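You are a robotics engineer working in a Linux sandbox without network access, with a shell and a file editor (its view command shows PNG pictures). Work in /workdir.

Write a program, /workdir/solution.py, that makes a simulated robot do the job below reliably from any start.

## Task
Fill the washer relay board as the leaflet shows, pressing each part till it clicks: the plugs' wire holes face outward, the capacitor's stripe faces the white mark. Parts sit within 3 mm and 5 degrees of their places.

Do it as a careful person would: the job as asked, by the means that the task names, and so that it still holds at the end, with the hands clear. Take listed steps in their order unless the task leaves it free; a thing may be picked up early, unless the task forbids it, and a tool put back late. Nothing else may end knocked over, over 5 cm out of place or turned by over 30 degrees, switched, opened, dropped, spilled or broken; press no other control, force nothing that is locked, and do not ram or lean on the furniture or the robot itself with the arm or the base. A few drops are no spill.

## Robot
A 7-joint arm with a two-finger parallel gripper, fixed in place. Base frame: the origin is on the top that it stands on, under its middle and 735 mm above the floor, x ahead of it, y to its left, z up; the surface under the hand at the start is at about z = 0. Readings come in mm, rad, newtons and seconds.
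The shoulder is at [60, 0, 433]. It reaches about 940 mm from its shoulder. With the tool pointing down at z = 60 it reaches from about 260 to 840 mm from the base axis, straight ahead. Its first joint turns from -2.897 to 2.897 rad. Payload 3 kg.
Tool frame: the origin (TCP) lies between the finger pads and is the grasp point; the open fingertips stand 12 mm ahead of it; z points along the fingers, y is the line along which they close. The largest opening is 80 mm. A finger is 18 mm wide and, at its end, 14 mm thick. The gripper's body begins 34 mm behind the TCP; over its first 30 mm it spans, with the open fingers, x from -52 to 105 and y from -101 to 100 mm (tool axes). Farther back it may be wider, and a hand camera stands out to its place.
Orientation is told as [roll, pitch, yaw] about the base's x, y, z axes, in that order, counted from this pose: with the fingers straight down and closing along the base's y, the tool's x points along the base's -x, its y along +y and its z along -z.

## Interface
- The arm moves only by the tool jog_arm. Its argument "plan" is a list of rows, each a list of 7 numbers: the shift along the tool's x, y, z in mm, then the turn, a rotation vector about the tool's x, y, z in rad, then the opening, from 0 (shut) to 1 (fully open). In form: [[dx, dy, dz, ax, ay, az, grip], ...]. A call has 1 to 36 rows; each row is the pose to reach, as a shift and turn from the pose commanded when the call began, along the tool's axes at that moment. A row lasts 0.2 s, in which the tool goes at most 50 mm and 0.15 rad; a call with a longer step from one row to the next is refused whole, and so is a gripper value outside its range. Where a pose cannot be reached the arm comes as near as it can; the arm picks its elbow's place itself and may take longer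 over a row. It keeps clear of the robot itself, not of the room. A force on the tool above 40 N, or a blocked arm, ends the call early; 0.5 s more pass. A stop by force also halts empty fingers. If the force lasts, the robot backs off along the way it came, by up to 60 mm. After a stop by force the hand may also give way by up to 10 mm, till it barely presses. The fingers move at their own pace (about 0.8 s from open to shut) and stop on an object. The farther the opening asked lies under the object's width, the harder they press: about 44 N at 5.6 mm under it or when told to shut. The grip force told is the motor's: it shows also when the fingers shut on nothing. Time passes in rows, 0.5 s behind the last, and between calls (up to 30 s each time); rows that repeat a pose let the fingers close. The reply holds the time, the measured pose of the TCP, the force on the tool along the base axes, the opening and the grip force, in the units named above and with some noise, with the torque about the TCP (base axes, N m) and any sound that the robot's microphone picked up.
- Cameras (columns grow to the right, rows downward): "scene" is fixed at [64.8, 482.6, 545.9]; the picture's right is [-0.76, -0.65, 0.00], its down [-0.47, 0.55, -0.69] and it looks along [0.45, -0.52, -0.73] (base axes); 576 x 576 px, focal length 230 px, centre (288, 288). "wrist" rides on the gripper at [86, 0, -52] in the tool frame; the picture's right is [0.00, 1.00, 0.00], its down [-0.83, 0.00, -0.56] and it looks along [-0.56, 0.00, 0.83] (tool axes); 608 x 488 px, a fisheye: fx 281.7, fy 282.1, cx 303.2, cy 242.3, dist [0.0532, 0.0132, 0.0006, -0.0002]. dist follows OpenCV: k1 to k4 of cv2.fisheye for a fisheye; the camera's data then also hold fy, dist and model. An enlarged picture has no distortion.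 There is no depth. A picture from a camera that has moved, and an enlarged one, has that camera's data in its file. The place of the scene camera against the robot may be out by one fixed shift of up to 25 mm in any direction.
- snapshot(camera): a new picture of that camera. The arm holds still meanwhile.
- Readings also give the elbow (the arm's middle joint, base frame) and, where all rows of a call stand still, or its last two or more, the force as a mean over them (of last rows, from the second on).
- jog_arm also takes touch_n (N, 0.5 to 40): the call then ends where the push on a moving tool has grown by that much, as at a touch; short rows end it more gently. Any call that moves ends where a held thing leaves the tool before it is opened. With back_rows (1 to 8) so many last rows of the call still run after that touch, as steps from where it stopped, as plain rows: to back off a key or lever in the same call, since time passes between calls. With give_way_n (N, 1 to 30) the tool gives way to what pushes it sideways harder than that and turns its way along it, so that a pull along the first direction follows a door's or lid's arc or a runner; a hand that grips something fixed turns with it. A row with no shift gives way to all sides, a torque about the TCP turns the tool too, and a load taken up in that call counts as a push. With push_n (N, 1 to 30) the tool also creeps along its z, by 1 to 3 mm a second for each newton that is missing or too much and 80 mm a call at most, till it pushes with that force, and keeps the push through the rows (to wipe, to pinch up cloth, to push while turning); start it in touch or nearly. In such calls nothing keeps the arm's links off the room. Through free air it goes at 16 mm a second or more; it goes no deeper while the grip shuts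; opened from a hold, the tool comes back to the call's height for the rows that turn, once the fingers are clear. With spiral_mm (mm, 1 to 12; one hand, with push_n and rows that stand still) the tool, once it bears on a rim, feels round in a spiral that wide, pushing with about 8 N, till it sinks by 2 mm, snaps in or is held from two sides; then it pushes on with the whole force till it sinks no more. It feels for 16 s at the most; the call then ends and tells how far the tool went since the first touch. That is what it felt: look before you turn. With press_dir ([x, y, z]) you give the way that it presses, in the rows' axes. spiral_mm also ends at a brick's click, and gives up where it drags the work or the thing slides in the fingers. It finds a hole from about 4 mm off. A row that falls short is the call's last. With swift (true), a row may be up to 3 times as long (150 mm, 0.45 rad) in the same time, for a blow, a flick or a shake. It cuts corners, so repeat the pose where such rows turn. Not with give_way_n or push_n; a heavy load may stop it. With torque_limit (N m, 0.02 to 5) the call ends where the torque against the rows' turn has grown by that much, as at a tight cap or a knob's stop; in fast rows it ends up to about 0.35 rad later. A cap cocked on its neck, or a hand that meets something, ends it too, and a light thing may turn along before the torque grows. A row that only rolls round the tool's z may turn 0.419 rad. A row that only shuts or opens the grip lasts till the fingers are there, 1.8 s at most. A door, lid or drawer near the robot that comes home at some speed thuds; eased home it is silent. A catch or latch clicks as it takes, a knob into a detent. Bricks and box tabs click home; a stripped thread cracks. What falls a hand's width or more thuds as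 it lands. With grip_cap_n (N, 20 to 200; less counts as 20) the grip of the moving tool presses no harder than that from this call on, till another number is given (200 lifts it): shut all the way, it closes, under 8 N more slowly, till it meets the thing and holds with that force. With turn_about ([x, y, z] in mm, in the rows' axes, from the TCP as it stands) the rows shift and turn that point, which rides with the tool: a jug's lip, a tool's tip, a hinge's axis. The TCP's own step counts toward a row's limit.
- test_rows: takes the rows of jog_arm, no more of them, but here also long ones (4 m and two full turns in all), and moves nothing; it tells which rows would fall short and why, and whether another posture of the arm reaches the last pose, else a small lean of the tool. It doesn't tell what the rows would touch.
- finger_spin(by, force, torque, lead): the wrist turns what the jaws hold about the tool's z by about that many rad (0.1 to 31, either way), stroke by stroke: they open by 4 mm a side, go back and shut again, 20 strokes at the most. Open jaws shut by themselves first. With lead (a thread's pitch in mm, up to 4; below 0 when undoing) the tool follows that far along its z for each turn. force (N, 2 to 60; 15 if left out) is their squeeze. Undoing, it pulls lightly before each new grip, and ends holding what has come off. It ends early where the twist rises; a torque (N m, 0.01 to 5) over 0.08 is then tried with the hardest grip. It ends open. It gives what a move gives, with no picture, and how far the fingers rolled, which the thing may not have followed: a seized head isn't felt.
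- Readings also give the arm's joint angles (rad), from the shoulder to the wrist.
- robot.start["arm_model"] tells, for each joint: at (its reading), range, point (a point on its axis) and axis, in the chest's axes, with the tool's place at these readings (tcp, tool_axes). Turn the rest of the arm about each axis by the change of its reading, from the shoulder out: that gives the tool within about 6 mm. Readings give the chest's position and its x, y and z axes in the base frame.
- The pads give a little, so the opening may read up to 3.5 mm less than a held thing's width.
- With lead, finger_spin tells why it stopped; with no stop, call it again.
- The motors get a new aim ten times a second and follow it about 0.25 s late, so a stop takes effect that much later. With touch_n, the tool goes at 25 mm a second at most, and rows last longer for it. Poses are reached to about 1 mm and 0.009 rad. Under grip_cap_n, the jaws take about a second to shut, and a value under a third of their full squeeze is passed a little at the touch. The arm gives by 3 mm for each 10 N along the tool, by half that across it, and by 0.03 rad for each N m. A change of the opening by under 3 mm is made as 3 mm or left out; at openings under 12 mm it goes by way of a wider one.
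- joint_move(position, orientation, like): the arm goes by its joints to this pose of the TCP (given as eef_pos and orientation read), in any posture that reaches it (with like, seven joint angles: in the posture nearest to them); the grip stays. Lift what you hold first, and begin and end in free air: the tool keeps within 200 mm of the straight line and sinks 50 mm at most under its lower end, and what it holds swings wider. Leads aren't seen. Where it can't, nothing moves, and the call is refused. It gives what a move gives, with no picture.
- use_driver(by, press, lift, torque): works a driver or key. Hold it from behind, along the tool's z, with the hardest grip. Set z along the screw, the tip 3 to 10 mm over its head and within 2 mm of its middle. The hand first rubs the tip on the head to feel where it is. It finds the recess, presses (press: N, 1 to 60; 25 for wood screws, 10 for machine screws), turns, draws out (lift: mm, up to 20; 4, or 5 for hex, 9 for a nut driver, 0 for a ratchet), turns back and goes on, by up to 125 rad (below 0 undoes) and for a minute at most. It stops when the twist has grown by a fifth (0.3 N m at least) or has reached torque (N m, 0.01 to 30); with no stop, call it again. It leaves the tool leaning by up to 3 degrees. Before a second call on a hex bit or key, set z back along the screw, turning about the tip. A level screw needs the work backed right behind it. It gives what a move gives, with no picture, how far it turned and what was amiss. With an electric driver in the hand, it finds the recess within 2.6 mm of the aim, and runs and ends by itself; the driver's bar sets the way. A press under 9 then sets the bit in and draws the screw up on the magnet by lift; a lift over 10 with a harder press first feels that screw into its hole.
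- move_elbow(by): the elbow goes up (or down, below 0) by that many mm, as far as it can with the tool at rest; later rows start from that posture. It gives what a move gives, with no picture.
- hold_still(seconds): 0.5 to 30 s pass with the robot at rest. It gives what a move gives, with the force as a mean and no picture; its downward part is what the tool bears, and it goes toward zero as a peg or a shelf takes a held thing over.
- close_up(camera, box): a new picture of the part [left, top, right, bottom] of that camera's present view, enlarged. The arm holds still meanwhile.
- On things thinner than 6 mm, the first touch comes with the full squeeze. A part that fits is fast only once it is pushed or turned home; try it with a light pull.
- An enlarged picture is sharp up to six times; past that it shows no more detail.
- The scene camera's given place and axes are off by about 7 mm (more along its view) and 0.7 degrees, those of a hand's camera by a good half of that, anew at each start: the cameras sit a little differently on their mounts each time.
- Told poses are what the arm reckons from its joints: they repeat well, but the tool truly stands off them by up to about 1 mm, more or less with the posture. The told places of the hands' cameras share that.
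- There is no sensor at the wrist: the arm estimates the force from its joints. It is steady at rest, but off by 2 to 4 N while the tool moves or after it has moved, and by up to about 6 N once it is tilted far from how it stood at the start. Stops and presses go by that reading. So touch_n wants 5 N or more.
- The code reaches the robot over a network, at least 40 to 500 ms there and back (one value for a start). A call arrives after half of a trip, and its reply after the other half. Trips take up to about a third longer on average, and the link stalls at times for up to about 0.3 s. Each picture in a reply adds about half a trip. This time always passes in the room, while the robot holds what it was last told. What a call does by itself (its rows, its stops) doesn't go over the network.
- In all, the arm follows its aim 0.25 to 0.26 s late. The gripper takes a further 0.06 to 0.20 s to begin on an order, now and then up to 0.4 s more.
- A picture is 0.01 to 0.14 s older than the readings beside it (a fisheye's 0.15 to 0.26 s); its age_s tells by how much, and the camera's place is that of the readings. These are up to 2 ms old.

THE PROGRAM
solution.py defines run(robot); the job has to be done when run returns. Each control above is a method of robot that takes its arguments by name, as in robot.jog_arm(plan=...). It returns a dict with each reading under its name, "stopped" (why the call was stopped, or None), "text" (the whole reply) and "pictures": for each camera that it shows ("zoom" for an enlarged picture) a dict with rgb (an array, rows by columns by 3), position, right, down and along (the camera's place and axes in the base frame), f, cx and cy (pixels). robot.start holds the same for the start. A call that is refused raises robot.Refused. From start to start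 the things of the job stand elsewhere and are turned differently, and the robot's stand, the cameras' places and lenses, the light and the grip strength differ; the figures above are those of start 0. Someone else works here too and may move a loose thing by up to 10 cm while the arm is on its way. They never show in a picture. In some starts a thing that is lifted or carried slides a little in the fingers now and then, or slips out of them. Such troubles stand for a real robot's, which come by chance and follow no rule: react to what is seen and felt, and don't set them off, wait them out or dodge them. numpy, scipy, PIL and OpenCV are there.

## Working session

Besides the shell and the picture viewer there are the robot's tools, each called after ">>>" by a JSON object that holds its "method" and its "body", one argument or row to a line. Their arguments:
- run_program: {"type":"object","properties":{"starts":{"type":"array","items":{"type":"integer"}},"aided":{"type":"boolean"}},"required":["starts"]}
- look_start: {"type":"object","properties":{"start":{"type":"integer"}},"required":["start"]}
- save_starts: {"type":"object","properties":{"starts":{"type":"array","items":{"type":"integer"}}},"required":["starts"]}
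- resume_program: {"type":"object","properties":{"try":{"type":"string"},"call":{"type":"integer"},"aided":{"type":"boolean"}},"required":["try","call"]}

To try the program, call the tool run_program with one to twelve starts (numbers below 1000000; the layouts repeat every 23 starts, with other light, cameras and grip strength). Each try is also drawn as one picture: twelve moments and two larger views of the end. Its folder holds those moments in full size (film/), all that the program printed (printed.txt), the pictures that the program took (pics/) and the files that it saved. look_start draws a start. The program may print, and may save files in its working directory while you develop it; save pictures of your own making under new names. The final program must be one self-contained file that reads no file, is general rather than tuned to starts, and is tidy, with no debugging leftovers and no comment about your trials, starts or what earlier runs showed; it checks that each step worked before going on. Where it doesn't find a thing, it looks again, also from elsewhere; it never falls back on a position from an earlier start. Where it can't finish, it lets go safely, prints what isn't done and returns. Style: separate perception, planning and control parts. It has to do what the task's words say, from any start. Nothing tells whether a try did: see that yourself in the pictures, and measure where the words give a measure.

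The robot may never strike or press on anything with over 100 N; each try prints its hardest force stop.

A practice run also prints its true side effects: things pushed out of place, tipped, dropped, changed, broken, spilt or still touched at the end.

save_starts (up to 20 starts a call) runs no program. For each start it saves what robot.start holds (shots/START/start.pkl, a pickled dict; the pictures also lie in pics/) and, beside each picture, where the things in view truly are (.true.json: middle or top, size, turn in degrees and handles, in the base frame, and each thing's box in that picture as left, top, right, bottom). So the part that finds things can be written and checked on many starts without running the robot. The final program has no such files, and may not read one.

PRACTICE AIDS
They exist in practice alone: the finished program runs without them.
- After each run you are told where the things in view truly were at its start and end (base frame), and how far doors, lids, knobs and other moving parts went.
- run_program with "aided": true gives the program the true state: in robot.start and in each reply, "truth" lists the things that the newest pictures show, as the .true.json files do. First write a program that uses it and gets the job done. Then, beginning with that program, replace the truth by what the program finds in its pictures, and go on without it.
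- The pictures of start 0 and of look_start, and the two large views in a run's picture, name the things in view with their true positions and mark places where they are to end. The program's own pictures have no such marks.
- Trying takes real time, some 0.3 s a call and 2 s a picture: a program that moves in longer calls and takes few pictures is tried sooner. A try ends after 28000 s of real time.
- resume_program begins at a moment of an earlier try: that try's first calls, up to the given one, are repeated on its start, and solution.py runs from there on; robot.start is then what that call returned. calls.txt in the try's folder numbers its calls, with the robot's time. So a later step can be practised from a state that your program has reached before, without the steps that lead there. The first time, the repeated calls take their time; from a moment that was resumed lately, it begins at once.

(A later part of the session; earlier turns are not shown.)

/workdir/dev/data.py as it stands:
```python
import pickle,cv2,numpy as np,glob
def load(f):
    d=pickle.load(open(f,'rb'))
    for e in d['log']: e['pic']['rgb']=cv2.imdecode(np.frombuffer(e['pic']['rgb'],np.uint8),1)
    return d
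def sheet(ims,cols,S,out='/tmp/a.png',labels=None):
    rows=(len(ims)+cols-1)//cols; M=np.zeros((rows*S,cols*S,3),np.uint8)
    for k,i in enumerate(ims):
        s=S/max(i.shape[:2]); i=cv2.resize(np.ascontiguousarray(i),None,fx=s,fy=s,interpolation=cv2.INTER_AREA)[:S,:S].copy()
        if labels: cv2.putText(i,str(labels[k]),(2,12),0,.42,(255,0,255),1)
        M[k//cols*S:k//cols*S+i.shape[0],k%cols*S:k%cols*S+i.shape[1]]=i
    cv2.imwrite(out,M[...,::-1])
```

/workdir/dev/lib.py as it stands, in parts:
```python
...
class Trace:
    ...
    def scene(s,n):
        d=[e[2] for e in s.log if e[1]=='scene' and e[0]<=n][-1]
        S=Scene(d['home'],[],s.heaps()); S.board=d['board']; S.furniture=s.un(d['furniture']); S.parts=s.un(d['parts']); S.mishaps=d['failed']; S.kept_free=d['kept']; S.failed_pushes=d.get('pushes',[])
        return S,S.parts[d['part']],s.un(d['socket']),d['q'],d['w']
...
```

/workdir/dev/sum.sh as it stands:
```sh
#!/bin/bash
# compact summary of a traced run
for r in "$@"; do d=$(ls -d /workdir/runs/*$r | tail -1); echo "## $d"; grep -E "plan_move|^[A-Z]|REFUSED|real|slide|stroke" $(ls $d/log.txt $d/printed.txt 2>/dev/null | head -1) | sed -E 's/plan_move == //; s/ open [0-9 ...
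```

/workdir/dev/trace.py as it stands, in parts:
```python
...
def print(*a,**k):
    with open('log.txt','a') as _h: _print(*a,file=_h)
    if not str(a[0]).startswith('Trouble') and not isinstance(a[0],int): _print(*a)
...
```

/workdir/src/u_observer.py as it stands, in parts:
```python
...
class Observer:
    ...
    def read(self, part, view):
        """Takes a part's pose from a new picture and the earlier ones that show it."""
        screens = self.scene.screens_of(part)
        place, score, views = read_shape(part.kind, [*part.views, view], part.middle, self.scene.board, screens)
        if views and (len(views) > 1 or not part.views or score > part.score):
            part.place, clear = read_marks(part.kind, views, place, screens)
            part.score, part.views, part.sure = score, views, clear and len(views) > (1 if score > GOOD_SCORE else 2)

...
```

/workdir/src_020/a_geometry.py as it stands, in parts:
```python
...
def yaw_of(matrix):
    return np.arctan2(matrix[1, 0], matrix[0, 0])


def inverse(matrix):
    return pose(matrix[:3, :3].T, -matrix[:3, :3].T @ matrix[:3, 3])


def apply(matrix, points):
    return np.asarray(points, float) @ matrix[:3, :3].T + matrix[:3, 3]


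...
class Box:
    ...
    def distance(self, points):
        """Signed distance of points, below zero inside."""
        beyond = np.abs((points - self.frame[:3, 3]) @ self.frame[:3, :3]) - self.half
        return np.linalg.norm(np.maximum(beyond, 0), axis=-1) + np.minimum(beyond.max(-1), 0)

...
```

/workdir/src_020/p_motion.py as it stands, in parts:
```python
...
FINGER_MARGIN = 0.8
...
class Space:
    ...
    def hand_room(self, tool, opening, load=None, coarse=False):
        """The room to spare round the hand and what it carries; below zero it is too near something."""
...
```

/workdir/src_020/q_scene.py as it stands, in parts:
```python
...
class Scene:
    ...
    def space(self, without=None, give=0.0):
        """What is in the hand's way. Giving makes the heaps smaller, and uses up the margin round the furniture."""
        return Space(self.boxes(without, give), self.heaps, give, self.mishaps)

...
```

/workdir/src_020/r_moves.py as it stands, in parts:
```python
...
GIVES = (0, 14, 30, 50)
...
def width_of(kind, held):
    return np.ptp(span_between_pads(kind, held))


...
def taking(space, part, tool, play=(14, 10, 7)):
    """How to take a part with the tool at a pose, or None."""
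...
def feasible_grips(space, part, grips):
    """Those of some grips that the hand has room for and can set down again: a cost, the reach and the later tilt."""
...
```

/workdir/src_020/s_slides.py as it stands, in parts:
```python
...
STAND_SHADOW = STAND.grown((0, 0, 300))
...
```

```bash
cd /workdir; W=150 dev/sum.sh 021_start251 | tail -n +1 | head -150
```

```text
## /workdir/runs/021_start251
235 plan_slide [(-245, -80, 70, '38'), (315, 80, 70, '0'), (-315, -80, 130, '0')] grief 23.1 [33s]
235 - capacitor SET 0>0 to (333 332 24) [8s]
262 plan_slide [(-245, -80, 70, '38'), (315, 80, 80, '0'), (-315, -80, 140, '0')] grief 22.9 [24s]
275 measure_board stroke-> (2,40,-6.5)
275 plan_slide [(315, 80, 100, '0'), (-315, -80, 170, '0')] grief 14.4 [14s]
290 measure_board stroke-> (-6,-8,-14.8)
290 plan_slide [(-280, -80, 160, '0'), (315, 80, 70, '0'), (-105, -80, 60, '-14')] grief 22.3 [18s]
290 - capacitor SET -26>47 to (81 581 20) 
Trouble: the capacitor didn't come up.
310 measure_board stroke-> (-6,-8,-14.9)
310 plan_slide [(-280, -80, 140, '0'), (315, 80, 60, '0'), (-105, -80, 70, '-26')] grief 22.2 [39s]
320 measure_board stroke-> (18,58,-26.4)
320 plan_slide [(-280, -80, 30, '0'), (315, 80, 50, '0'), (-105, -80, 50, '-26')] grief 7.7 [16s]
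330 measure_board stroke-> (26,72,-29.1)
330 plan_slide [(315, 80, 50, '0'), (-105, -80, 50, '-26')] grief 4.5 [7s]
341 measure_board stroke-> (14,51,-33.1)
341 plan_slide [(-315, -80, 70, '0')] grief 8.8 [7s]
352 measure_board stroke-> (33,79,-38.8)
352 plan_slide [] grief 0.7 
372 C1 capacitor SET 0>0 to (100 396 22) 
405 C1 capacitor SET -26>47 to (101 403 20) [7s]
438 C1 capacitor FIT 0>0 to (289 208 42) 
458 T1 transformer FIT 0>0 to (282 255 42) 
479 K4 heater relay SET -30>47 to (256 -260 18) 
509 K4 heater relay FIT 0>0 to (299 116 42) 
529 HS heat sink SET 46>-31 to (110 439 20) [3s]
Trouble: the arm didn't get there (the held thing left the tool; the commanded pose is now the measured one).
546 measure_board stroke-> (34,79,-39.0)
568 HS heat sink SET 46>-31 to (104 446 17) [3s]
Trouble: the arm didn't get there (the held thing left the tool; the commanded pose is now the measured one).
587 measure_board stroke-> (34,80,-39.0)
608 HS heat sink SET -30>47 to (104 430 20) 
Trouble: the heat sink isn't as it was.
618 measure_board stroke-> (33,79,-38.9)
650 HS heat sink SET -30>47 to (93 431 20) 
Trouble: the arm didn't get there (the held thing left the tool; the commanded pose is now the measured one).
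670 measure_board stroke-> (34,79,-38.9)
691 HS heat sink SET -30>47 to (72 410 20) 
722 HS heat sink FIT 0>0 to (294 164 46) 
Trouble: the heat sink isn't as it was.
733 measure_board stroke-> (33,79,-38.9)
741 plan_slide [] grief 1.2 
741 HS heat sink FIT 0>0 to (294 164 46) 
761 K1 cube relay FIT 0>0 to (245 250 42) 
781 K2 cube relay SET -30>47 to (260 -248 16) 
812 K2 cube relay FIT 0>0 to (249 205 42) 
833 K3 cube relay SET -14>-14 to (100 439 20) 
862 K3 cube relay SET -26>47 to (72 410 17) 
889 K3 cube relay FIT 0>0 to (254 160 42) 
910 F1 fuse carrier SET 0>0 to (290 -92 23) [8s]
936 F1 fuse carrier SET 0>0 to (291 -91 23) 
960 F1 fuse carrier SET -26>47 to (297 -85 26) 
986 F1 fuse carrier FIT 0>0 to (204 250 42) 
1007 BZ buzzer FIT 0>0 to (259 112 42) 
1028 J3 blue plug NONE [7s]
1028 - blue plug NONE [5s]
Trouble: there is no way to take the blue plug.
1033 measure_board stroke-> (33,78,-39.1)
1045 J3 blue plug NONE [6s]
1045 - blue plug NONE [5s]
Trouble: there is no way to take the blue plug.
1049 measure_board stroke-> (33,78,-39.0)
1061 J3 blue plug NONE [6s]
1061 - blue plug NONE [6s]
Trouble: there is no way to take the blue plug.
1065 measure_board stroke-> (33,78,-39.0)
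1077 J3 blue plug NONE [6s]
1077 - blue plug NONE [5s]
Trouble: there is no way to take the blue plug.
1081 measure_board stroke-> (33,78,-39.0)
1093 J3 blue plug NONE [6s]
1093 - blue plug NONE [5s]
Trouble: there is no way to take the blue plug.
1097 measure_board stroke-> (33,78,-39.0)
1109 J3 blue plug NONE [6s]
1109 - blue plug NONE [5s]
Trouble: there is no way to take the blue plug.
1113 measure_board stroke-> (33,78,-38.8)
1122 plan_slide [(315, 80, 20, '0'), (-175, -80, 20, '0')] grief 2.0 [11s]
1132 measure_board stroke-> (27,71,-40.7)
1132 plan_slide [(-175, -80, 20, '0')] grief 6.2 
1140 measure_board stroke-> (35,79,-42.4)
1140 plan_slide [] grief 0.1 
1140 J3 blue plug NONE [7s]
1140 - blue plug NONE [5s]
Trouble: there is no way to take the blue plug.
1143 measure_board stroke-> (35,79,-42.6)
1155 J3 blue plug NONE [7s]
1155 - blue plug NONE [5s]
Trouble: there is no way to take the blue plug.
1159 measure_board stroke-> (35,79,-42.3)
1171 J3 blue plug NONE [7s]
1171 - blue plug NONE [5s]
Trouble: there is no way to take the blue plug.
1175 measure_board stroke-> (35,79,-42.6)
1187 J3 blue plug NONE [6s]
1187 - blue plug NONE [5s]
Trouble: there is no way to take the blue plug.
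1191 measure_board stroke-> (34,79,-42.3)
1203 J3 blue plug NONE [6s]
1203 - blue plug NONE [5s]
Trouble: there is no way to take the blue plug.
1207 measure_board stroke-> (35,79,-42.5)
1219 J3 blue plug NONE [6s]
1219 - blue plug NONE [5s]
Trouble: there is no way to take the blue plug.
1223 measure_board stroke-> (35,79,-42.6)
1235 J3 blue plug NONE [6s]
1235 - blue plug NONE [5s]
Trouble: there is no way to take the blue plug.
1239 measure_board stroke-> (34,79,-42.3)
1251 plan_slide [] grief 0.5 
1251 J3 blue plug NONE [6s]
1251 - blue plug NONE [5s]
Trouble: there is no way to take the blue plug.
1255 measure_board stroke-> (35,80,-42.6)
1267 J3 blue plug NONE [6s]
1267 - blue plug NONE [5s]
Trouble: there is no way to take the blue plug.
1271 measure_board stroke-> (35,79,-42.5)
1283 J3 blue plug NONE [6s]
1283 - blue plug NONE [5s]
Trouble: there is no way to take the blue plug.
1287 measure_board stroke-> (35,80,-42.6)
1290     REFUSED joint_move it found no way there; nothing moved (0.01 0.58 -0.17 2.60 -2.54 -0.31 -2.35) > (-0.54 0.69 0.13 2.57 -2.55 -0.35 -3.13) (
1300 J3 blue plug NONE [6s]
1300 - blue plug NONE [5s]
Trouble: there is no way to take the blue plug.
1304 measure_board stroke-> (35,79,-42.6)
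1316 J3 blue plug NONE [6s]
1316 - blue plug NONE [5s]
Trouble: there is no way to take the blue plug.
1320 measure_board stroke-> (34,79,-42.3)
1332 J3 blue plug NONE [6s]
1332 - blue plug NONE [5s]
Trouble: there is no way to take the blue plug.
1336 measure_board stroke-> (35,79,-42.5)
1348 J3 blue plug NONE [6s]
1348 - blue plug NONE [5s]
Trouble: there is no way to take the blue plug.
1352 measure_board stroke-> (35,79,-42.6)
1364 plan_slide [(-210, 80, 110, '0'), (315, -80, 70, '-26'), (-245, 80, 130, '0')] grief 17.9 [10s]
1380 measure_board stroke-> (-6,26,-31.8)
1380 plan_slide [(315, -80, 90, '-26'), (-245, 80, 140, '0')] grief 11.1 [13s]
1390 measure_board stroke-> (14,64,-24.4)
1390 plan_slide [(-210, 80, 110, '0'), (315, -80, 70, '0'), (-175, 80, 50, '0')] grief 11.1 [14s]
1404 measure_board stroke-> (-8,1,-13.7)
1404 plan_slide [(315, -80, 70, '0'), (-175, 80, 60, '0')] grief 4.1 
1416 measure_board stroke-> (-1,36,-7.7)
```

View /workdir/runs/021_start251/film.png

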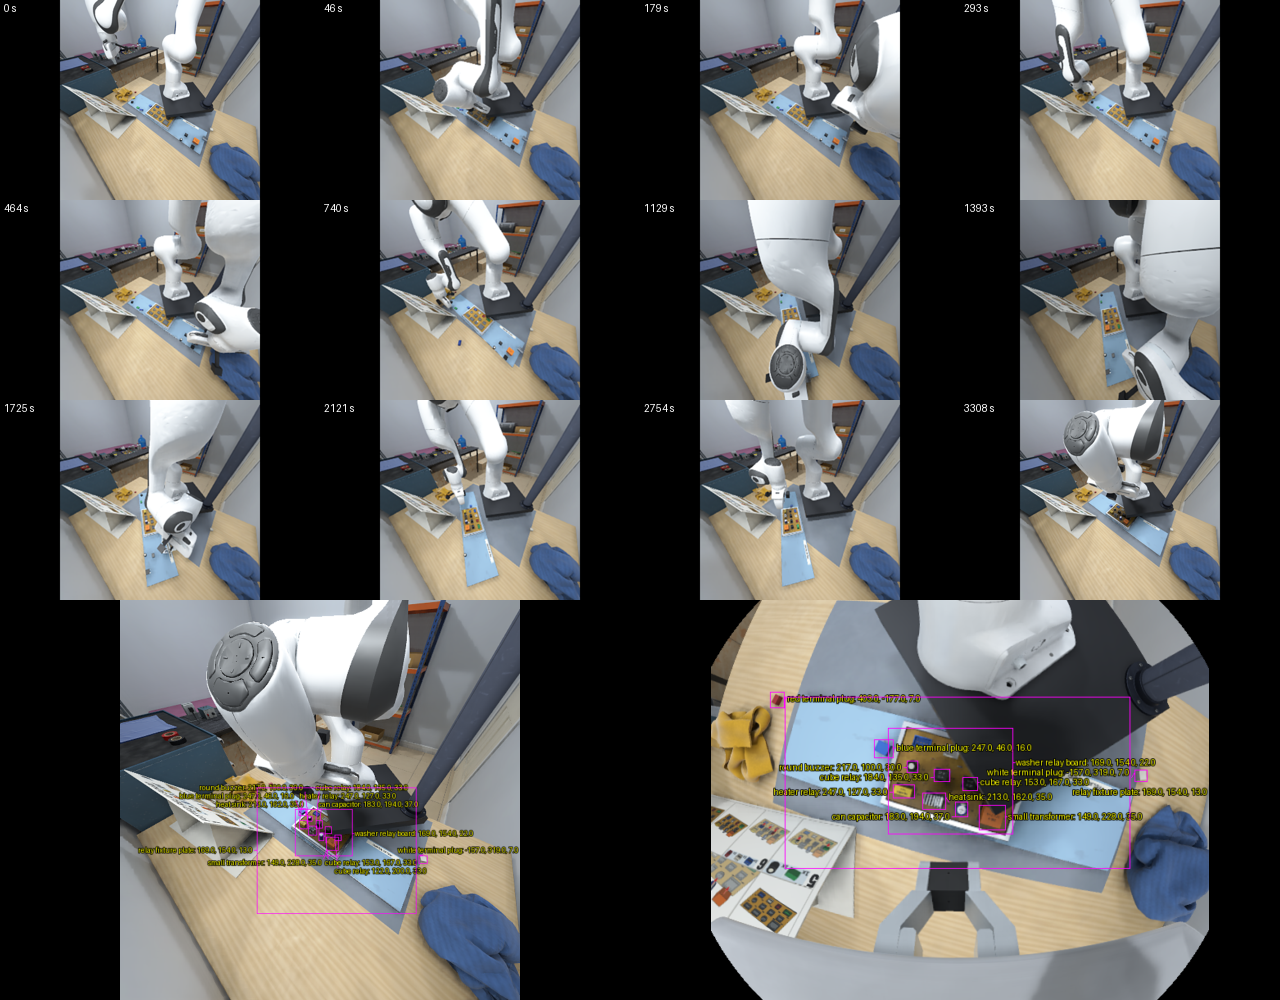

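```bash
cd /workdir && export OMP_NUM_THREADS=1 OPENBLAS_NUM_THREADS=1 && cat src/b_robot.py src/p_motion.py
```

```text
# ======================================================================================
# The robot's own shape and kinematics
# ======================================================================================

SHOULDER = np.array([60.0, 0.0, 433.0])
LINKS = [(0, 0, 0), (0, 0, -90), (0, 316, 90), (82.5, 0, 90), (-82.5, 384, -90), (0, 0, 90), (88, 0, 90)]
JOINT_SIGN = np.array([1, 1, 1, -1, 1, -1, 1])
JOINT_ZERO = np.array([0, 0, 0, 0, 0, np.pi, np.pi / 4])
JOINT_LOW = np.array([-2.862, -1.728, -2.862, 0.105, -2.862, -0.576, -3.648])
JOINT_HIGH = np.array([2.862, 1.728, 2.862, 3.037, 2.862, 3.124, 2.077])
FLANGE_TO_TOOL = flat_pose(0, 0, 3 * np.pi / 4, 207)

FULL_OPENING = 80.0
FINGERTIP = 12.0
FINGER_THICKNESS = 15.0
STAND = Box.spanning((-190, -127, 70), (151, 211, 100))
PEDESTAL = Box.spanning((-106, -106, 0), (106, 106, 72))
COLUMN = Box.spanning((-95, -85, 100), (132, 85, 240))
POLE = Box.spanning((-185, 135, 100), (-115, 205, 1500))
BASE_BOXES = [STAND, PEDESTAL, COLUMN, POLE]

HAND_BODY = [
    Box.spanning((-20, -102, -50), (20, 102, -34)),
    Box.spanning((-26, -104, -75), (26, 104, -50)),
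    Box.spanning((-32, -104, -104), (32, 104, -75)),
    Box.spanning((-52, -16, -80), (-28, 16, -44)),
    Box(pose(turn(Y * -0.597), (92, 0, -65)), np.array([11.5, 14, 11.5])),
    Box(pose(turn(Y * -0.42), (56, 0, -83)), np.array([32, 6, 5])),
    Box.spanning((-44, -44, -160), (44, 44, -104)),
    Box.spanning((-32, -94, -150), (32, 104, -104)),
]

# Balls that cover the arm: the link that carries each, its place on that link, its radius.
ARM_BALLS = [
    (2, (0, 0, -130), 66), (2, (0, 0, -60), 66), (2, (40, 20, -10), 66), (3, (0, 0, 45), 62), (3, (0, 0, -45), 62),
    (4, (0, 0, -290), 66), (4, (0, 10, -220), 64), (4, (0, 55, -140), 48), (4, (0, 75, -70), 45),
    (4, (0, 60, 0), 62), (5, (0, 0, 0), 56), (5, (88, 25, 0), 54), (5, (88, -25, 0), 50),
]


def finger_boxes(opening):
    """The two fingers, each as pad, slanted shank and root, in the tool frame."""
    boxes = []
    for side in (-1, 1):
        inner = side * opening / 2
        boxes += [
            Box.spanning((-9, inner, -5.5), (9, inner + side * FINGER_THICKNESS, FINGERTIP)),
            Box(pose(turn(X * side * 0.6), (0, inner + side * 16.5, -14)), np.array([10, 4, 11])),
            Box.spanning((-10.5, inner + side * 10, -34), (10.5, inner + side * 26, -21)),
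        ]
    return boxes


def link_step(index, angle):
    """The pose of a link on the one before it, for an array of angles of its joint."""
    reach, rise, twist = LINKS[index]
    ca, sa, c, s = np.cos(twist * DEG), np.sin(twist * DEG), np.cos(angle), np.sin(angle)
    one, zero = np.ones_like(c), np.zeros_like(c)
    rows = [[c, -s, zero, reach * one], [s * ca, c * ca, -sa * one, -rise * sa * one],
            [s * sa, c * sa, ca * one, rise * ca * one], [zero, zero, zero, one]]
    return np.moveaxis(np.array(rows), (0, 1), (-2, -1))


def link_poses(joints):
    """The poses of the seven links and of the tool, for one set of joint readings or many."""
    angles = np.asarray(joints) * JOINT_SIGN + JOINT_ZERO
    frames, frame = [], pose(None, SHOULDER)
    for index in range(7):
        frame = frame @ link_step(index, angles[..., index])
        frames.append(frame)
    return frames + [frame @ FLANGE_TO_TOOL]


def arm_balls(joints):
    frames = link_poses(joints)
    centres = [frames[link][..., :3, :3] @ np.array(place, float) + frames[link][..., :3, 3]
               for link, place, _ in ARM_BALLS]
    return np.stack(centres, -2), np.array([radius for _, _, radius in ARM_BALLS], float)


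def postures(tool):
    """Sets of joint readings that reach a tool pose, sampled over the last joint."""
    last = np.arange(JOINT_LOW[6] + 0.02, JOINT_HIGH[6], 0.05) + JOINT_ZERO[6]
    wrist = tool @ inverse(FLANGE_TO_TOOL) @ np.linalg.inv(link_step(6, last))
    span = wrist[:, :3, 3] - SHOULDER
    upper, fore, offset = LINKS[2][1], LINKS[4][1], LINKS[3][0]
    a, b = upper * fore - offset ** 2, -offset * (upper + fore)
    cosine = ((span ** 2).sum(1) - upper ** 2 - fore ** 2 - 2 * offset ** 2) / (2 * np.hypot(a, b))
    elbow = np.arctan2(b, a) - np.arccos(np.clip(cosine, -1, 1))
    across = offset * (np.cos(elbow) - 1) + upper * np.sin(elbow)
    along = fore - offset * np.sin(elbow) + upper * np.cos(elbow)
    seen = np.einsum("nji,nj->ni", wrist[:, :3, :3], span)
    sine = seen[:, 2] / np.where(np.abs(across) < 1e-6, 1e-6, across)
    possible = (np.abs(cosine) < 1) & (np.abs(sine) < 1)
    found = []
    for roll in (np.arcsin(np.clip(sine, -1, 1)), np.pi - np.arcsin(np.clip(sine, -1, 1))):
        bend = np.arctan2(along, across * np.cos(roll)) - np.arctan2(seen[:, 1], seen[:, 0])
        forearm = link_step(3, elbow) @ link_step(4, roll) @ link_step(5, bend)
        ball = wrist[:, :3, :3] @ forearm[:, :3, :3].transpose(0, 2, 1)
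        for sign in (1, -1):
            angles = np.stack([np.arctan2(sign * ball[:, 1, 2], sign * ball[:, 0, 2]),
                               sign * np.arccos(np.clip(ball[:, 2, 2], -1, 1)),
                               np.arctan2(sign * ball[:, 2, 1], -sign * ball[:, 2, 0]), elbow, roll, bend, last], 1)
            middle = (JOINT_LOW + JOINT_HIGH) / 2
            found.append((middle + wrap((angles - JOINT_ZERO) * JOINT_SIGN - middle))[possible])
    found = np.concatenate(found)
    return found[((found > JOINT_LOW) & (found < JOINT_HIGH)).all(1)]


# ======================================================================================
# Planning: clearances, postures and paths
# ======================================================================================

BODY_POINTS = np.concatenate([box.skin(9) for box in HAND_BODY[:6]] + [box.skin(22) for box in HAND_BODY[6:]])
COARSE_BODY_POINTS = np.concatenate([box.skin(24) for box in HAND_BODY])
OWN_BOXES = [STAND.grown(8), PEDESTAL, COLUMN.grown(8), POLE, Box.spanning((-8, -68, 240), (128, 68, 380)),
             Box.spanning((-40, -100, 370), (160, 100, 500))]
BODY_MARGIN = 3.0
FINGER_MARGIN = 0.8
ARM_MARGIN = 8.0


@functools.lru_cache(maxsize=None)
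def finger_points(opening):
    return np.concatenate([box.skin(4) for box in finger_boxes(opening)])


@dataclass
class Reach:
    """A pose of the tool with its opening, the shift from which it comes straight there, and the postures for that."""
    tool: np.ndarray
    opening: float
    back: np.ndarray
    joints: np.ndarray
    costs: np.ndarray

    @property
    def start(self):
        return shifted(self.tool, self.back)

    def costs_from(self, joints):
        return self.costs + 0.3 * np.linalg.norm(self.joints - joints[..., None, :], axis=-1)


class Space:
    """The things that the robot has to keep clear of: boxes on the bench top, and heaps that may give a little."""

    def __init__(self, boxes, heaps=None, give=0.0, mishaps=()):
        self.things, self.heaps, self.give, self.mishaps = list(boxes), heaps, give, list(mishaps)
        self.boxes = self.things + OWN_BOXES
        self.centres = np.array([box.frame[:3, 3] for box in self.boxes])
        self.axes = np.array([box.frame[:3, :3] for box in self.boxes])
        self.halves = np.array([box.half for box in self.boxes])

    def including(self, boxes):
        return Space(self.things + boxes, self.heaps, self.give, self.mishaps)

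    def reluctance(self, tool):
        """An added cost for poses like those at which something went wrong."""
        return 2.0 * sum(distance < 14 + 50 * (old[2, 3] > 90) and angle < 0.3
                         for old in self.mishaps for distance, angle in [gap(tool, old)])

    def distances(self, point):
        beyond = np.abs(np.einsum("nji,nj->ni", self.axes, point - self.centres)) - self.halves
        return np.linalg.norm(np.maximum(beyond, 0), axis=1)

    def room(self, points, limit=40.0):
        """The least distance of the points from anything, told up to a limit."""
        low, high = points.min(0), points.max(0)
        least = min(limit, low[2], self.heaps.distance(points).min() + self.give if self.heaps else limit)
        reach = self.distances((low + high) / 2) - np.linalg.norm(high - low) / 2
        for index in np.argsort(reach):
            if reach[index] >= least:
                break
            least = min(least, self.boxes[index].distance(points).min())
        return least

    def hand_room(self, tool, opening, load=None, coarse=False):
        """The room to spare round the hand and what it carries; below zero it is too near something."""
        room = self.room(apply(tool, finger_points(round(opening)))) - FINGER_MARGIN
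        if room > 0 and load is not None:
            room = min(room, self.room(apply(tool, load)))
        if room > 0:
            room = min(room, self.room(apply(tool, COARSE_BODY_POINTS if coarse else BODY_POINTS)) - BODY_MARGIN)
        return room

    def arm_room(self, joints):
        """The room to spare round the arm's links, for each of many postures."""
        centres, radii = arm_balls(joints)
        room = (centres[..., 2] - radii).min(-1)
        if self.heaps:
            room = np.minimum(room, (self.heaps.distance(centres) - radii).min(-1) + self.give)
        for box in self.boxes:
            if box.frame[2, 3] + np.abs(box.frame[2, :3]) @ box.half < centres[..., 2].min() - 120:
                continue
            first = 5 if any(box is own for own in OWN_BOXES[4:]) else 0
            room = np.minimum(room, (box.distance(centres) - radii)[..., first:].min(-1))
        return room - ARM_MARGIN

    def good_postures(self, tool):
        """The clear postures for a tool pose and a cost for each; the least awkward comes first."""
        joints = postures(tool)
        joints = joints[(joints[:, 1] > -0.9) & (np.abs(joints[:, 2]) < 1.7) & (joints[:, 5] < 2.25)]
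        joints = joints[(np.minimum(joints - JOINT_LOW, JOINT_HIGH - joints) > 0.06).all(1)]
        if len(joints) == 0:
            return joints, np.zeros(0)
        room = self.arm_room(joints)
        slack = np.minimum(joints - JOINT_LOW, JOINT_HIGH - joints)
        cost = (14 * (np.maximum(0.35 - slack, 0) ** 2).sum(1) + 0.5 * joints[:, 2] ** 2
                + np.maximum(35 - room, 0) / 35 + np.maximum(600 - link_poses(joints)[3][:, 2, 3], 0) / 120
                + 4 * np.maximum(0.7 - joints[:, 3], 0))
        order = [index for index in np.argsort(cost) if room[index] > 0]
        return joints[order], cost[order]

    def reach(self, tool, openings, rise=0.0, load=None, upright=False):
        """How to come to a pose from a height above it, with the first opening that has room; or None."""
        for opening in openings:
            room = self.hand_room(tool, opening)
            if room <= 0:
                continue
            aslant = [tool[:3, 2] * rise / tool[2, 2]] if rise and not upright and -0.98 < tool[2, 2] < -0.5 else []
            for back in [Z * rise] + aslant:
                if (all(self.hand_room(shifted(tool, back * share), opening) > 0 for share in (0.25, 0.5, 0.75) if rise)
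                        and self.hand_room(shifted(tool, back), opening, load) > 2):
                    joints, costs = self.good_postures(shifted(tool, back))
                    if rise and len(joints):
                        below, below_costs = self.good_postures(tool)
                        apart = np.abs(joints[:, None] - below).max(-1)
                        costs = (costs + np.where(apart < 0.4, below_costs + apart, np.inf).min(1, initial=np.inf)) / 2
                    if np.isfinite(costs).any():
                        tight = max(2.5 - room, 0) / 2.5 + 0.4 * (opening != openings[0]) + self.reluctance(tool)
                        tight += self.reluctance(shifted(tool, back)) if rise else 0
                        return Reach(tool, opening, back, joints[np.isfinite(costs)], costs[np.isfinite(costs)] + tight)
        return None

    def way_out(self, tool, opening):
        """The shortest upward shift that takes the hand from a tight place into free air, or None."""
        outward, bare = unit([*(tool[:2, 3] - SHOULDER[:2]), 0]), Space([])
        least = min(bare.hand_room(tool, opening), 0) - 1
        for length, way in itertools.product((20, 45, 70, 100), unit([Z, Z + outward, -tool[:3, 2], Z + 3 * outward])):
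            if self.hand_room(shifted(tool, way * length), opening) > 4 and all(
                    bare.hand_room(shifted(tool, way * length * share), opening) > least for share in (0.25, 0.5, 0.75)):
                return way * length
        return None

    def stretch_is_clear(self, start, end, opening, load, margin):
        """Whether the straight way between two postures is clear. The margin grows away from both ends."""
        tools = link_poses(np.linspace(start, end, 9))[-1]
        length = sum(distance + 130 * angle for distance, angle in map(gap, tools[:-1], tools[1:]))
        shares = np.linspace(0, 1, int(length / 14) + 3)[1:-1]
        joints = start + (end - start) * shares[:, None]
        if self.arm_room(joints).min() < min(self.arm_room(start), 0) - ARM_MARGIN / 2:
            return False
        tools = link_poses(joints)[-1]
        needed = np.minimum(margin, np.minimum(shares, 1 - shares) * length * 0.15)
        order = np.argsort(np.abs(shares - 0.5))
        return all(self.hand_room(tools[i], opening, load, coarse=needed[i] > 9) > needed[i] - 1 for i in order)

    def path(self, start, end, opening, load=None, margin=12.0):
        """Postures that lead from start to end by clear straight stretches, or None."""
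        clear = functools.partial(self.stretch_is_clear, opening=opening, load=load, margin=margin)
        if clear(start, end):
            return [end]
        ends = [link_poses(joints)[-1] for joints in (start, end)]
        layers = []
        for joints, tool in zip((start, end), ends):
            outward = unit([*(tool[:2, 3] - SHOULDER[:2]), 0])
            layer = [joints]
            for rise, out in ((45, 0), (20, 50), (100, 20), (100, -60), (60, 100), (190, 0), (190, 80), (280, -40)):
                near = self.nearest_posture(shifted(tool, Z * rise + outward * out), joints)
                if near is not None and np.abs(near - joints).max() < 1.2:
                    layer.append(near)
            layers.append(layer)
        middle = []
        mean = (start + end) / 2
        tool = link_poses(mean)[-1]
        outward = unit([*(tool[:2, 3] - SHOULDER[:2]), 0])
        for radius, height in itertools.product((270, 340, 420), (110, 190, 300, 400)):
            place = SHOULDER * (1, 1, 0) + outward * radius + Z * height
            near = self.nearest_posture(pose(tool[:3, :3], place), mean)
            if near is not None:
                middle.append(near)
        nodes = layers[0] + layers[1] + middle
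        nodes = [joints for index, joints in enumerate(nodes) if index in (0, len(layers[0]))
                 or self.hand_room(link_poses(joints)[-1], opening, load) > margin]
        return shortest_way(nodes, next(i for i, joints in enumerate(nodes) if joints is end), clear)

    def nearest_posture(self, tool, like):
        joints, cost = self.good_postures(tool)
        if len(joints) == 0:
            return None
        return joints[np.argmin(np.linalg.norm(joints - like, axis=1) + 0.15 * cost)]


def shortest_way(nodes, goal, clear):
    """The cheapest chain of clear stretches from the first node to the goal; low ways cost less."""
    places = link_poses(np.array(nodes))[-1][:, :3, 3]
    queue, reached = [(0.0, 0, [])], set()
    while queue:
        cost, index, way = heapq.heappop(queue)
        if index in reached or (way and not clear(nodes[way[-1]], nodes[index])):
            continue
        reached.add(index)
        if index == goal:
            return [nodes[step] for step in way[1:] + [index]]
        for other in set(range(len(nodes))) - reached:
            step = np.linalg.norm(nodes[other] - nodes[index]) + 0.15 + places[other, 2] / 400
            heapq.heappush(queue, (cost + step, other, way + [index]))
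    return None
```

```bash
cd /workdir && export OMP_NUM_THREADS=1 OPENBLAS_NUM_THREADS=1 && cat > /tmp/x.py <<'EOF'
exec(open('/workdir/dev/lib.py').read())
T=Trace('021_start251')
S,part,sock,q,w=T.scene(1028)
L=inverse(S.board)@part.place
print(part.kind.name,part.middle,'local',L[:3,3],'\n',L[:3,:3], part.sure, STAND_SHADOW.distance(part.middle), 'board',S.board[:3,3],np.degrees(yaw_of(S.board)))
for p in S.parts: print(p.kind.name,p.middle,apply(inverse(S.board),p.middle),p.socket and p.socket.name)
for give in GIVES:
    sp=S.space(part,give)
    for nm,g in (('tumble',tumbling_grips),('carry',carrying_grips)):
        G=list(g(part)); rooms=[sp.hand_room(t,width_of(part.kind,inverse(t)@part.place)+2) for _,t,_ in G]
        ok=[(c,t,tl) for (c,t,tl),r in zip(G,rooms) if r>-FINGER_MARGIN]
        tk=[x for x in ok if taking(sp,part,x[1])]
        print(give,nm,len(G),len(ok),len(tk),len(list(feasible_grips(sp,part,tk))),max(rooms))
EOF
python3 /tmp/x.py; grep -n "blue plug" runs/021_start251/log.txt | head -20 | cut -c1-170
```

```text
blue plug [248.085  50.512  15.496] local [132.52  -19.264  15.496] 
 [[-0.983 -0.     0.183]
 [ 0.183  0.     0.983]
 [-0.     1.    -0.   ]] True 97.08506870733504 board [253.46  184.317   0.   ] -84.02956674964173
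blue plug [248.085  50.512  15.496] [132.52  -19.264  15.496] None
red plug [ 403.05  -177.718    6.507] [375.631 111.121   6.507] None
white plug [-156.052  318.721    6.484] [-176.27  -393.311    6.484] None
capacitor [289.174 208.161  37.   ] [-20.  38.  37.] C1
transformer [282.192 255.693  36.   ] [-68.  36.  36.] T1
heater relay [298.847 115.666  34.   ] [73. 38. 34.] K4
heat sink [293.75 164.4   35.  ] [24. 38. 35.] HS
cube relay [244.606 249.751  33.5  ] [-66.   -2.   33.5] K1
cube relay [249.287 204.995  33.5  ] [-21.   -2.   33.5] K2
cube relay [253.967 160.239  33.5  ] [24.  -2.  33.5] K3
fuse carrier [204.407 249.569  32.   ] [-70. -42.  32.] F1
buzzer [258.96 112.5   30.  ] [72. -2. 30.] BZ
0 tumble 80 0 0 0 -4.4464672865789145
0 carry 1116 22 0 0 -0.06433706826064456
14 tumble 80 0 0 0 -4.4464672865789145
14 carry 1116 22 0 0 -0.06433706826064456
30 tumble 80 0 0 0 -4.4464672865789145
30 carry 1116 22 0 0 -0.06433706826064456
50 tumble 80 0 0 0 -4.4464672865789145
50 carry 1116 22 0 0 -0.06433706826064456
29:129 read_shape blue plug v[129]/129 0.86 (253.5 44.7 16.3) tilt 90 yaw 124.6 
30:135 read_shape blue plug v[129, 135]/135 0.88 (253.6 44.6 15.5) tilt 90 yaw 124.3 
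31:135 inspect blue plug SURE 2/2 0.88 (253.6 44.6 15.5) tilt 90 yaw 124.3
307:1028 plan_move == J3 blue plug NONE [7s]
308:1028 plan_move == - blue plug NONE [5s]
309:Trouble: there is no way to take the blue plug.
313:1039 read_shape blue plug v[1039]/1039 0.88 (249.3 50.4 15.5) tilt 90 yaw 85.0 
314:1045 read_shape blue plug v[1039, 1045]/1045 0.89 (249.0 50.3 15.5) tilt 90 yaw 85.3 
315:1045 inspect blue plug SURE 2/2 0.89 (249.0 50.3 15.5) tilt 90 yaw 85.3
316:1045 plan_move == J3 blue plug NONE [6s]
317:1045 plan_move == - blue plug NONE [5s]
318:Trouble: there is no way to take the blue plug.
321:1055 read_shape blue plug v[1055]/1055 0.89 (249.0 50.4 15.5) tilt 90 yaw 84.8 
322:1061 read_shape blue plug v[1055, 1061]/1061 0.90 (249.0 50.4 15.5) tilt 90 yaw 85.2 
323:1061 inspect blue plug SURE 2/2 0.90 (249.0 50.4 15.5) tilt 90 yaw 85.2
324:1061 plan_move == J3 blue plug NONE [6s]
325:1061 plan_move == - blue plug NONE [6s]
326:Trouble: there is no way to take the blue plug.
329:1071 read_shape blue plug v[1071]/1071 0.91 (249.1 50.3 15.5) tilt 90 yaw 85.7 
330:1077 read_shape blue plug v[1071, 1077]/1077 0.91 (249.0 50.4 15.5) tilt 90 yaw 85.4 
```

```bash
cd /workdir && grep -n -E "^Trouble|Traceback|REFUSED|NO WAY|NONE|FAIL|LOST|finds_seated" runs/021_*/log.txt | grep -v -E "start251.*(blue plug)" | cut -c1-170 | sed 's#runs/021_##'; awk '$1>=520 && $1<=745' runs/021_start251/log.txt | grep -v -E "fit_board|read_shape" | cut -c1-170
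```

```text
start230/log.txt:22:98 inspect buzzer LOST unsure 2/5 0.56 (452.4 -195.1 5.5) tilt 90 yaw 45.2
start230/log.txt:33:121 inspect fuse carrier LOST unsure 0/2 0.72 (379.8 -99.7 19.0) tilt 0 yaw 45.1
start230/log.txt:50:171 inspect cube relay LOST unsure 1/4 0.65 (99.5 348.2 11.7) tilt 11 yaw -45.7
start230/log.txt:223:Trouble: the cube relay isn't as it was.
start235/log.txt:30:118     REFUSED joint_move it found no way there; nothing moved (-0.67 0.62 0.23 2.47 1.72 -0.09 -2.14) > (-0.31 0.77 0.56 2.53 2.55 -0.51 -2
start235/log.txt:31:119     REFUSED joint_move it found no way there; nothing moved (-0.57 0.71 0.48 2.51 2.06 -0.34 -2.17) > (-0.31 0.77 0.56 2.53 2.55 -0.51 -2
start235/log.txt:32:120     REFUSED joint_move it found no way there; nothing moved (-0.46 0.74 0.55 2.53 2.27 -0.43 -2.21) > (-0.31 0.77 0.56 2.53 2.55 -0.51 -2
start235/log.txt:48:168 inspect white plug LOST unsure 0/2 0.54 (298.7 137.7 18.1) tilt 90 yaw -50.2
start235/log.txt:53:191 inspect cube relay LOST unsure 1/4 0.57 (189.1 227.4 11.6) tilt 90 yaw 91.6
start235/log.txt:62:Trouble: the capacitor isn't as it was.
start235/log.txt:68:235 inspect capacitor LOST unsure 0/2 0.80 (249.7 -300.0 18.0) tilt 90 yaw 75.1
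start237/log.txt:161:Trouble: the buzzer isn't as it was.
start237/log.txt:167:599 inspect buzzer LOST unsure 0/2 0.84 (299.9 168.8 17.1) tilt 0 yaw 0.9
start237/log.txt:231:846     REFUSED joint_move it found no way there; nothing moved (-0.69 0.34 -0.11 2.69 -1.26 0.28 -2.48) > (0.32 0.68 -1.01 2.68 -1.93 -0.28
start243/log.txt:160:588     REFUSED joint_move it found no way there; nothing moved (-1.00 0.31 0.26 2.88 -1.06 0.16 -2.17) > (-0.30 0.46 -0.00 2.74 -1.87 -0.18
start244/log.txt:15:83 inspect cube relay LOST unsure 1/4 0.68 (203.2 -456.4 11.6) tilt 81 yaw -17.0
start244/log.txt:116:Trouble: the cube relay isn't as it was.
start244/log.txt:188:663     REFUSED joint_move it found no way there; nothing moved (0.10 0.81 -0.23 2.59 -2.29 -0.35 -0.67) > (-0.30 0.61 0.15 2.65 -1.56 -0.03
start244/log.txt:210:744     REFUSED joint_move it found no way there; nothing moved (-1.62 0.63 0.24 2.69 0.72 -0.22 -3.18) > (-1.29 0.56 0.21 2.62 1.61 -0.18 -
start244/log.txt:218:Trouble: the white plug isn't as it was.
start245/log.txt:34:128 inspect buzzer LOST unsure 0/2 0.54 (259.1 -56.9 17.0) tilt 0 yaw -3.9
start245/log.txt:41:152     REFUSED joint_move it found no way there; nothing moved (1.02 0.19 -0.61 2.84 -2.50 -0.18 1.89) > (0.34 0.34 0.01 2.81 -2.42 0.01 1.7
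start245/log.txt:42:153     REFUSED joint_move it found no way there; nothing moved (0.66 0.26 -0.29 2.84 -2.42 -0.07 1.74) > (0.34 0.34 0.01 2.81 -2.42 0.01 1.7
start245/log.txt:43:154     REFUSED joint_move it found no way there; nothing moved (0.47 0.29 -0.13 2.84 -2.36 -0.02 1.65) > (0.34 0.34 0.01 2.81 -2.42 0.01 1.7
start245/log.txt:52:183 inspect cube relay LOST unsure 0/2 0.81 (116.7 251.7 7.5) tilt 90 yaw 0.1
start245/log.txt:55:192 inspect buzzer LOST unsure 0/2 0.63 (121.2 252.9 8.0) tilt 0 yaw 4.0
start245/log.txt:80:Trouble: the transformer isn't as it was.
start245/log.txt:86:288 inspect transformer LOST unsure 0/2 0.91 (260.9 72.7 23.4) tilt 0 yaw -90.4
start245/log.txt:149:Trouble: the arm didn't get there (the held thing left the tool; the commanded pose is now the measured one).
start245/log.txt:161:Trouble: the arm didn't get there (the held thing left the tool; the commanded pose is now the measured one).
start245/log.txt:278:Trouble: the arm didn't get there (the held thing left the tool; the commanded pose is now the measured one).
start246/log.txt:129:Trouble: the arm didn't get there (the held thing left the tool; the commanded pose is now the measured one).
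start246/log.txt:228:831     REFUSED joint_move it found no way there; nothing moved (0.72 0.35 -0.53 2.74 -2.56 -0.41 -0.37) > (0.08 0.47 -0.08 2.68 -1.72 -0.04
start247/log.txt:103:Trouble: the arm didn't get there (the held thing left the tool; the commanded pose is now the measured one).
start247/log.txt:113:Trouble: the arm didn't get there (the held thing left the tool; the commanded pose is now the measured one).
start247/log.txt:124:Trouble: the heat sink isn't as it was.
start247/log.txt:280:Trouble: the arm didn't get there (the held thing left the tool; the commanded pose is now the measured one).
start248/log.txt:11:80     REFUSED joint_move it found no way there; nothing moved (-0.64 -0.38 0.57 2.83 -0.97 0.36 -2.73) > (-1.49 -0.43 1.39 2.94 -1.84 -0.15 
start248/log.txt:12:81     REFUSED joint_move it found no way there; nothing moved (-1.01 -0.37 0.93 2.88 -1.45 0.14 -2.52) > (-1.49 -0.43 1.39 2.94 -1.84 -0.15 
start248/log.txt:13:81     REFUSED joint_move it found no way there; nothing moved (-1.01 -0.37 0.93 2.88 -1.45 0.14 -2.52) > (-1.28 -0.41 1.18 2.91 -1.62 -0.02 
start248/log.txt:14:81     REFUSED joint_move it found no way there; nothing moved (-1.01 -0.37 0.93 2.88 -1.45 0.14 -2.52) > (-1.17 -0.41 1.08 2.90 -1.51 0.05 -
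start248/log.txt:15:82     REFUSED joint_move it found no way there; nothing moved (-0.97 -0.30 0.88 2.89 -1.59 0.16 -2.48) > (-1.28 -0.41 1.18 2.91 -1.62 -0.02 
start248/log.txt:16:83     REFUSED joint_move it found no way there; nothing moved (-0.89 -0.24 0.78 2.92 -1.65 0.18 -2.51) > (-1.49 -0.43 1.39 2.94 -1.84 -0.15 
start248/log.txt:17:83     REFUSED joint_move it found no way there; nothing moved (-0.89 -0.24 0.78 2.92 -1.65 0.18 -2.51) > (-1.38 -0.42 1.28 2.92 -1.73 -0.08 
start248/log.txt:18:84     REFUSED joint_move it found no way there; nothing moved (-0.84 -0.19 0.70 2.96 -1.68 0.17 -2.59) > (-1.49 -0.43 1.39 2.94 -1.84 -0.15 
start248/log.txt:75:Trouble: the arm didn't get there (the held thing left the tool; the commanded pose is now the measured one).
start248/log.txt:128:Trouble: the arm didn't get there (the held thing left the tool; the commanded pose is now the measured one).
start249/log.txt:94:335     REFUSED joint_move it found no way there; nothing moved (-2.19 0.77 0.09 2.19 -2.12 -0.53 0.39) > (-1.87 0.73 0.10 2.22 -1.56 0.22 0.
start250/log.txt:38:149 inspect white plug LOST unsure 0/3 0.54 (261.0 309.2 19.7) tilt 2 yaw -89.6
start250/log.txt:184:651 plan_move == J3 blue plug NONE [19s]
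start250/log.txt:201:Trouble: the arm didn't get there (the held thing left the tool; the commanded pose is now the measured one).
start251/log.txt:3:12 go_look NO WAY to (172 145 27) from (1.295 -0.072 0.435 2.124 -0.307 1.499 -0.632) w 79.9 hand 37 arm 50
start251/log.txt:43:172 inspect white plug LOST unsure 0/2 0.51 (23.2 402.1 17.8) tilt 90 yaw 136.6
start251/log.txt:48:190 inspect cube relay LOST unsure 1/4 0.61 (-66.7 399.2 12.6) tilt 92 yaw -34.1
start251/log.txt:80:284 go_look NO WAY to (165 152 27) from (-0.267 0.527 -0.150 2.660 -1.016 -0.096 0.091) w 0.0 hand 12 arm 78
start251/log.txt:87:Trouble: the capacitor didn't come up.
start251/log.txt:88:303 go_look NO WAY to (163 150 27) from (1.325 0.693 -0.354 2.358 2.307 0.475 -2.576) w 40.0 hand -21 arm 15
start251/log.txt:89:303 go_look NO WAY to (163 150 27) from (1.325 0.693 -0.354 2.358 2.307 0.475 -2.576) w 40.0 hand -21 arm 15
start251/log.txt:90:303 go_look NO WAY to (163 150 27) from (1.325 0.693 -0.354 2.358 2.307 0.475 -2.576) w 40.0 hand -21 arm 15
start251/log.txt:163:Trouble: the arm didn't get there (the held thing left the tool; the commanded pose is now the measured one).
start251/log.txt:173:Trouble: the arm didn't get there (the held thing left the tool; the commanded pose is now the measured one).
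start251/log.txt:183:Trouble: the heat sink isn't as it was.
start251/log.txt:189:625 inspect heat sink LOST unsure 0/2 0.86 (167.8 450.2 17.2) tilt 90 yaw -64.7
start251/log.txt:197:Trouble: the arm didn't get there (the held thing left the tool; the commanded pose is now the measured one).
start251/log.txt:214:Trouble: the heat sink isn't as it was.
start251/log.txt:443:1290     REFUSED joint_move it found no way there; nothing moved (0.01 0.58 -0.17 2.60 -2.54 -0.31 -2.35) > (-0.54 0.69 0.13 2.57 -2.55 -0.3
start251/log.txt:489:1398 go_look NO WAY to (168 157 27) from (1.354 0.602 -0.012 2.599 -0.105 -0.066 -2.243) w 0.0 hand 6 arm 121
start251/log.txt:498:1421 go_look NO WAY to (168 152 27) from (0.977 0.621 0.157 2.519 -1.580 0.094 -1.218) w 0.0 hand 8 arm 89
521 locate_held heater relay 0.77 d(0.1 0.0 0.3)(0.0 -0.0 0.0) 
525     jog_arm {'touch_n': 8.0} [299.3, 115.7, 43.7] F [-2.6, 0.8, -0.9] w 27.4 ow 11: the force on the tool changed by as much as was asked  
526     jog_arm {'touch_n': 29.0} [299.2, 115.5, 42.1] F [-2.4, 1.9, -2.2] w 27.4 ow 11: the force on the tool changed by as much as was asked snap 
526 press -0.0 off (0.1 0.2)
529 plan_move == HS heat sink SET tilt 46>-31 open 42 to (110 439 20) [3s]
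535 relocate heat sink 0.87 d(-2.3 -0.6 0.0) 0.4 
540     joint_move {} [190.6, 508.7, 53.5] F [-3.4, 2.2, -0.8] w 0.0 the held thing left the tool  
546 measure_board stroke-> (34,79,-39.0)
559 scan heat s:0.89(194 508) heat s:0.91(195 508)
568 inspect heat sink SURE 2/2 0.87 (193.9 508.0 17.8) tilt 90 yaw -87.7
568 plan_move == HS heat sink SET tilt 46>-31 open 42 to (104 446 17) [3s]
573 relocate heat sink 0.85 d(-0.5 -0.0 -0.0) 0.1 
580     joint_move {} [171.4, 480.7, 50.5] F [-4.0, 2.2, 0.5] w 0.0 the held thing left the tool  
582     jog_arm {'touch_n': 20} [171.5, 480.9, 70.9] F [-2.7, 1.2, -1.6] w 40.0   
587 measure_board stroke-> (34,80,-39.0)
601 scan heat s:0.86(168 450)
608 inspect heat sink SURE 2/2 0.86 (168.3 450.2 17.2) tilt 90 yaw -64.7
608 plan_move == HS heat sink SET tilt -30>47 open 42 to (104 430 20) 
613 relocate heat sink 0.01 d(-3.8 -4.1 0.0) 7.6 
614     jog_arm {'touch_n': 20} [165.0, 448.8, 74.1] F [-2.2, 0.5, 0.6] w 43.0   
618 measure_board stroke-> (33,79,-38.9)
625 inspect heat sink LOST unsure 0/2 0.86 (167.8 450.2 17.2) tilt 90 yaw -64.7
641 scan heat s:0.90(204 373)
650 inspect heat sink SURE 2/2 0.84 (203.9 372.4 17.0) tilt 90 yaw -71.7
650 plan_move == HS heat sink SET tilt -30>47 open 42 to (93 431 20) 
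657 relocate heat sink 0.83 d(0.1 -0.3 0.0) 0.3 
662     joint_move {} [178.9, 384.2, 52.6] F [-1.2, -0.3, -1.2] w 0.0 the held thing left the tool  
664     jog_arm {'touch_n': 20} [179.1, 384.0, 72.5] F [-2.2, -0.1, -1.5] w 40.0   
670 measure_board stroke-> (34,79,-38.9)
685 scan heat s:0.90(187 398)
691 inspect heat sink SURE 2/2 0.84 (186.8 397.6 17.0) tilt 90 yaw -103.2
691 plan_move == HS heat sink SET tilt -30>47 open 42 to (72 410 20) 
700 relocate heat sink 0.87 d(-0.9 0.3 0.0) 0.2 
710 locate_held heat sink 0.83 d(0.1 0.3 0.2)(0.0 0.0 0.0) 
712     jog_arm {'touch_n': 6} [71.8, 409.6, 20.6] F [-2.0, 0.6, 1.0] w 27.4 row 6: the force on the tool changed by as much as was asked  
722 inspect heat sink SURE 2/2 0.88 (76.8 414.5 13.0) tilt 0 yaw 136.9
722 plan_move == HS heat sink FIT tilt 0>0 open 42 to (294 164 46) 
726 relocate heat sink 0.41 d(-1.5 2.2 0.0) 0.2 
727     jog_arm {'touch_n': 20} [77.0, 414.3, 97.1] F [-2.2, 1.8, -1.0] w 41.4   
733 measure_board stroke-> (33,79,-38.9)
741 inspect heat sink SURE 2/2 0.82 (77.2 414.9 13.0) tilt 0 yaw -44.0
741 plan_slide [] grief 1.2 
741 plan_move == HS heat sink FIT tilt 0>0 open 42 to (294 164 46) 
745 relocate heat sink 0.40 d(-1.8 2.1 0.0) 1.0 
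```

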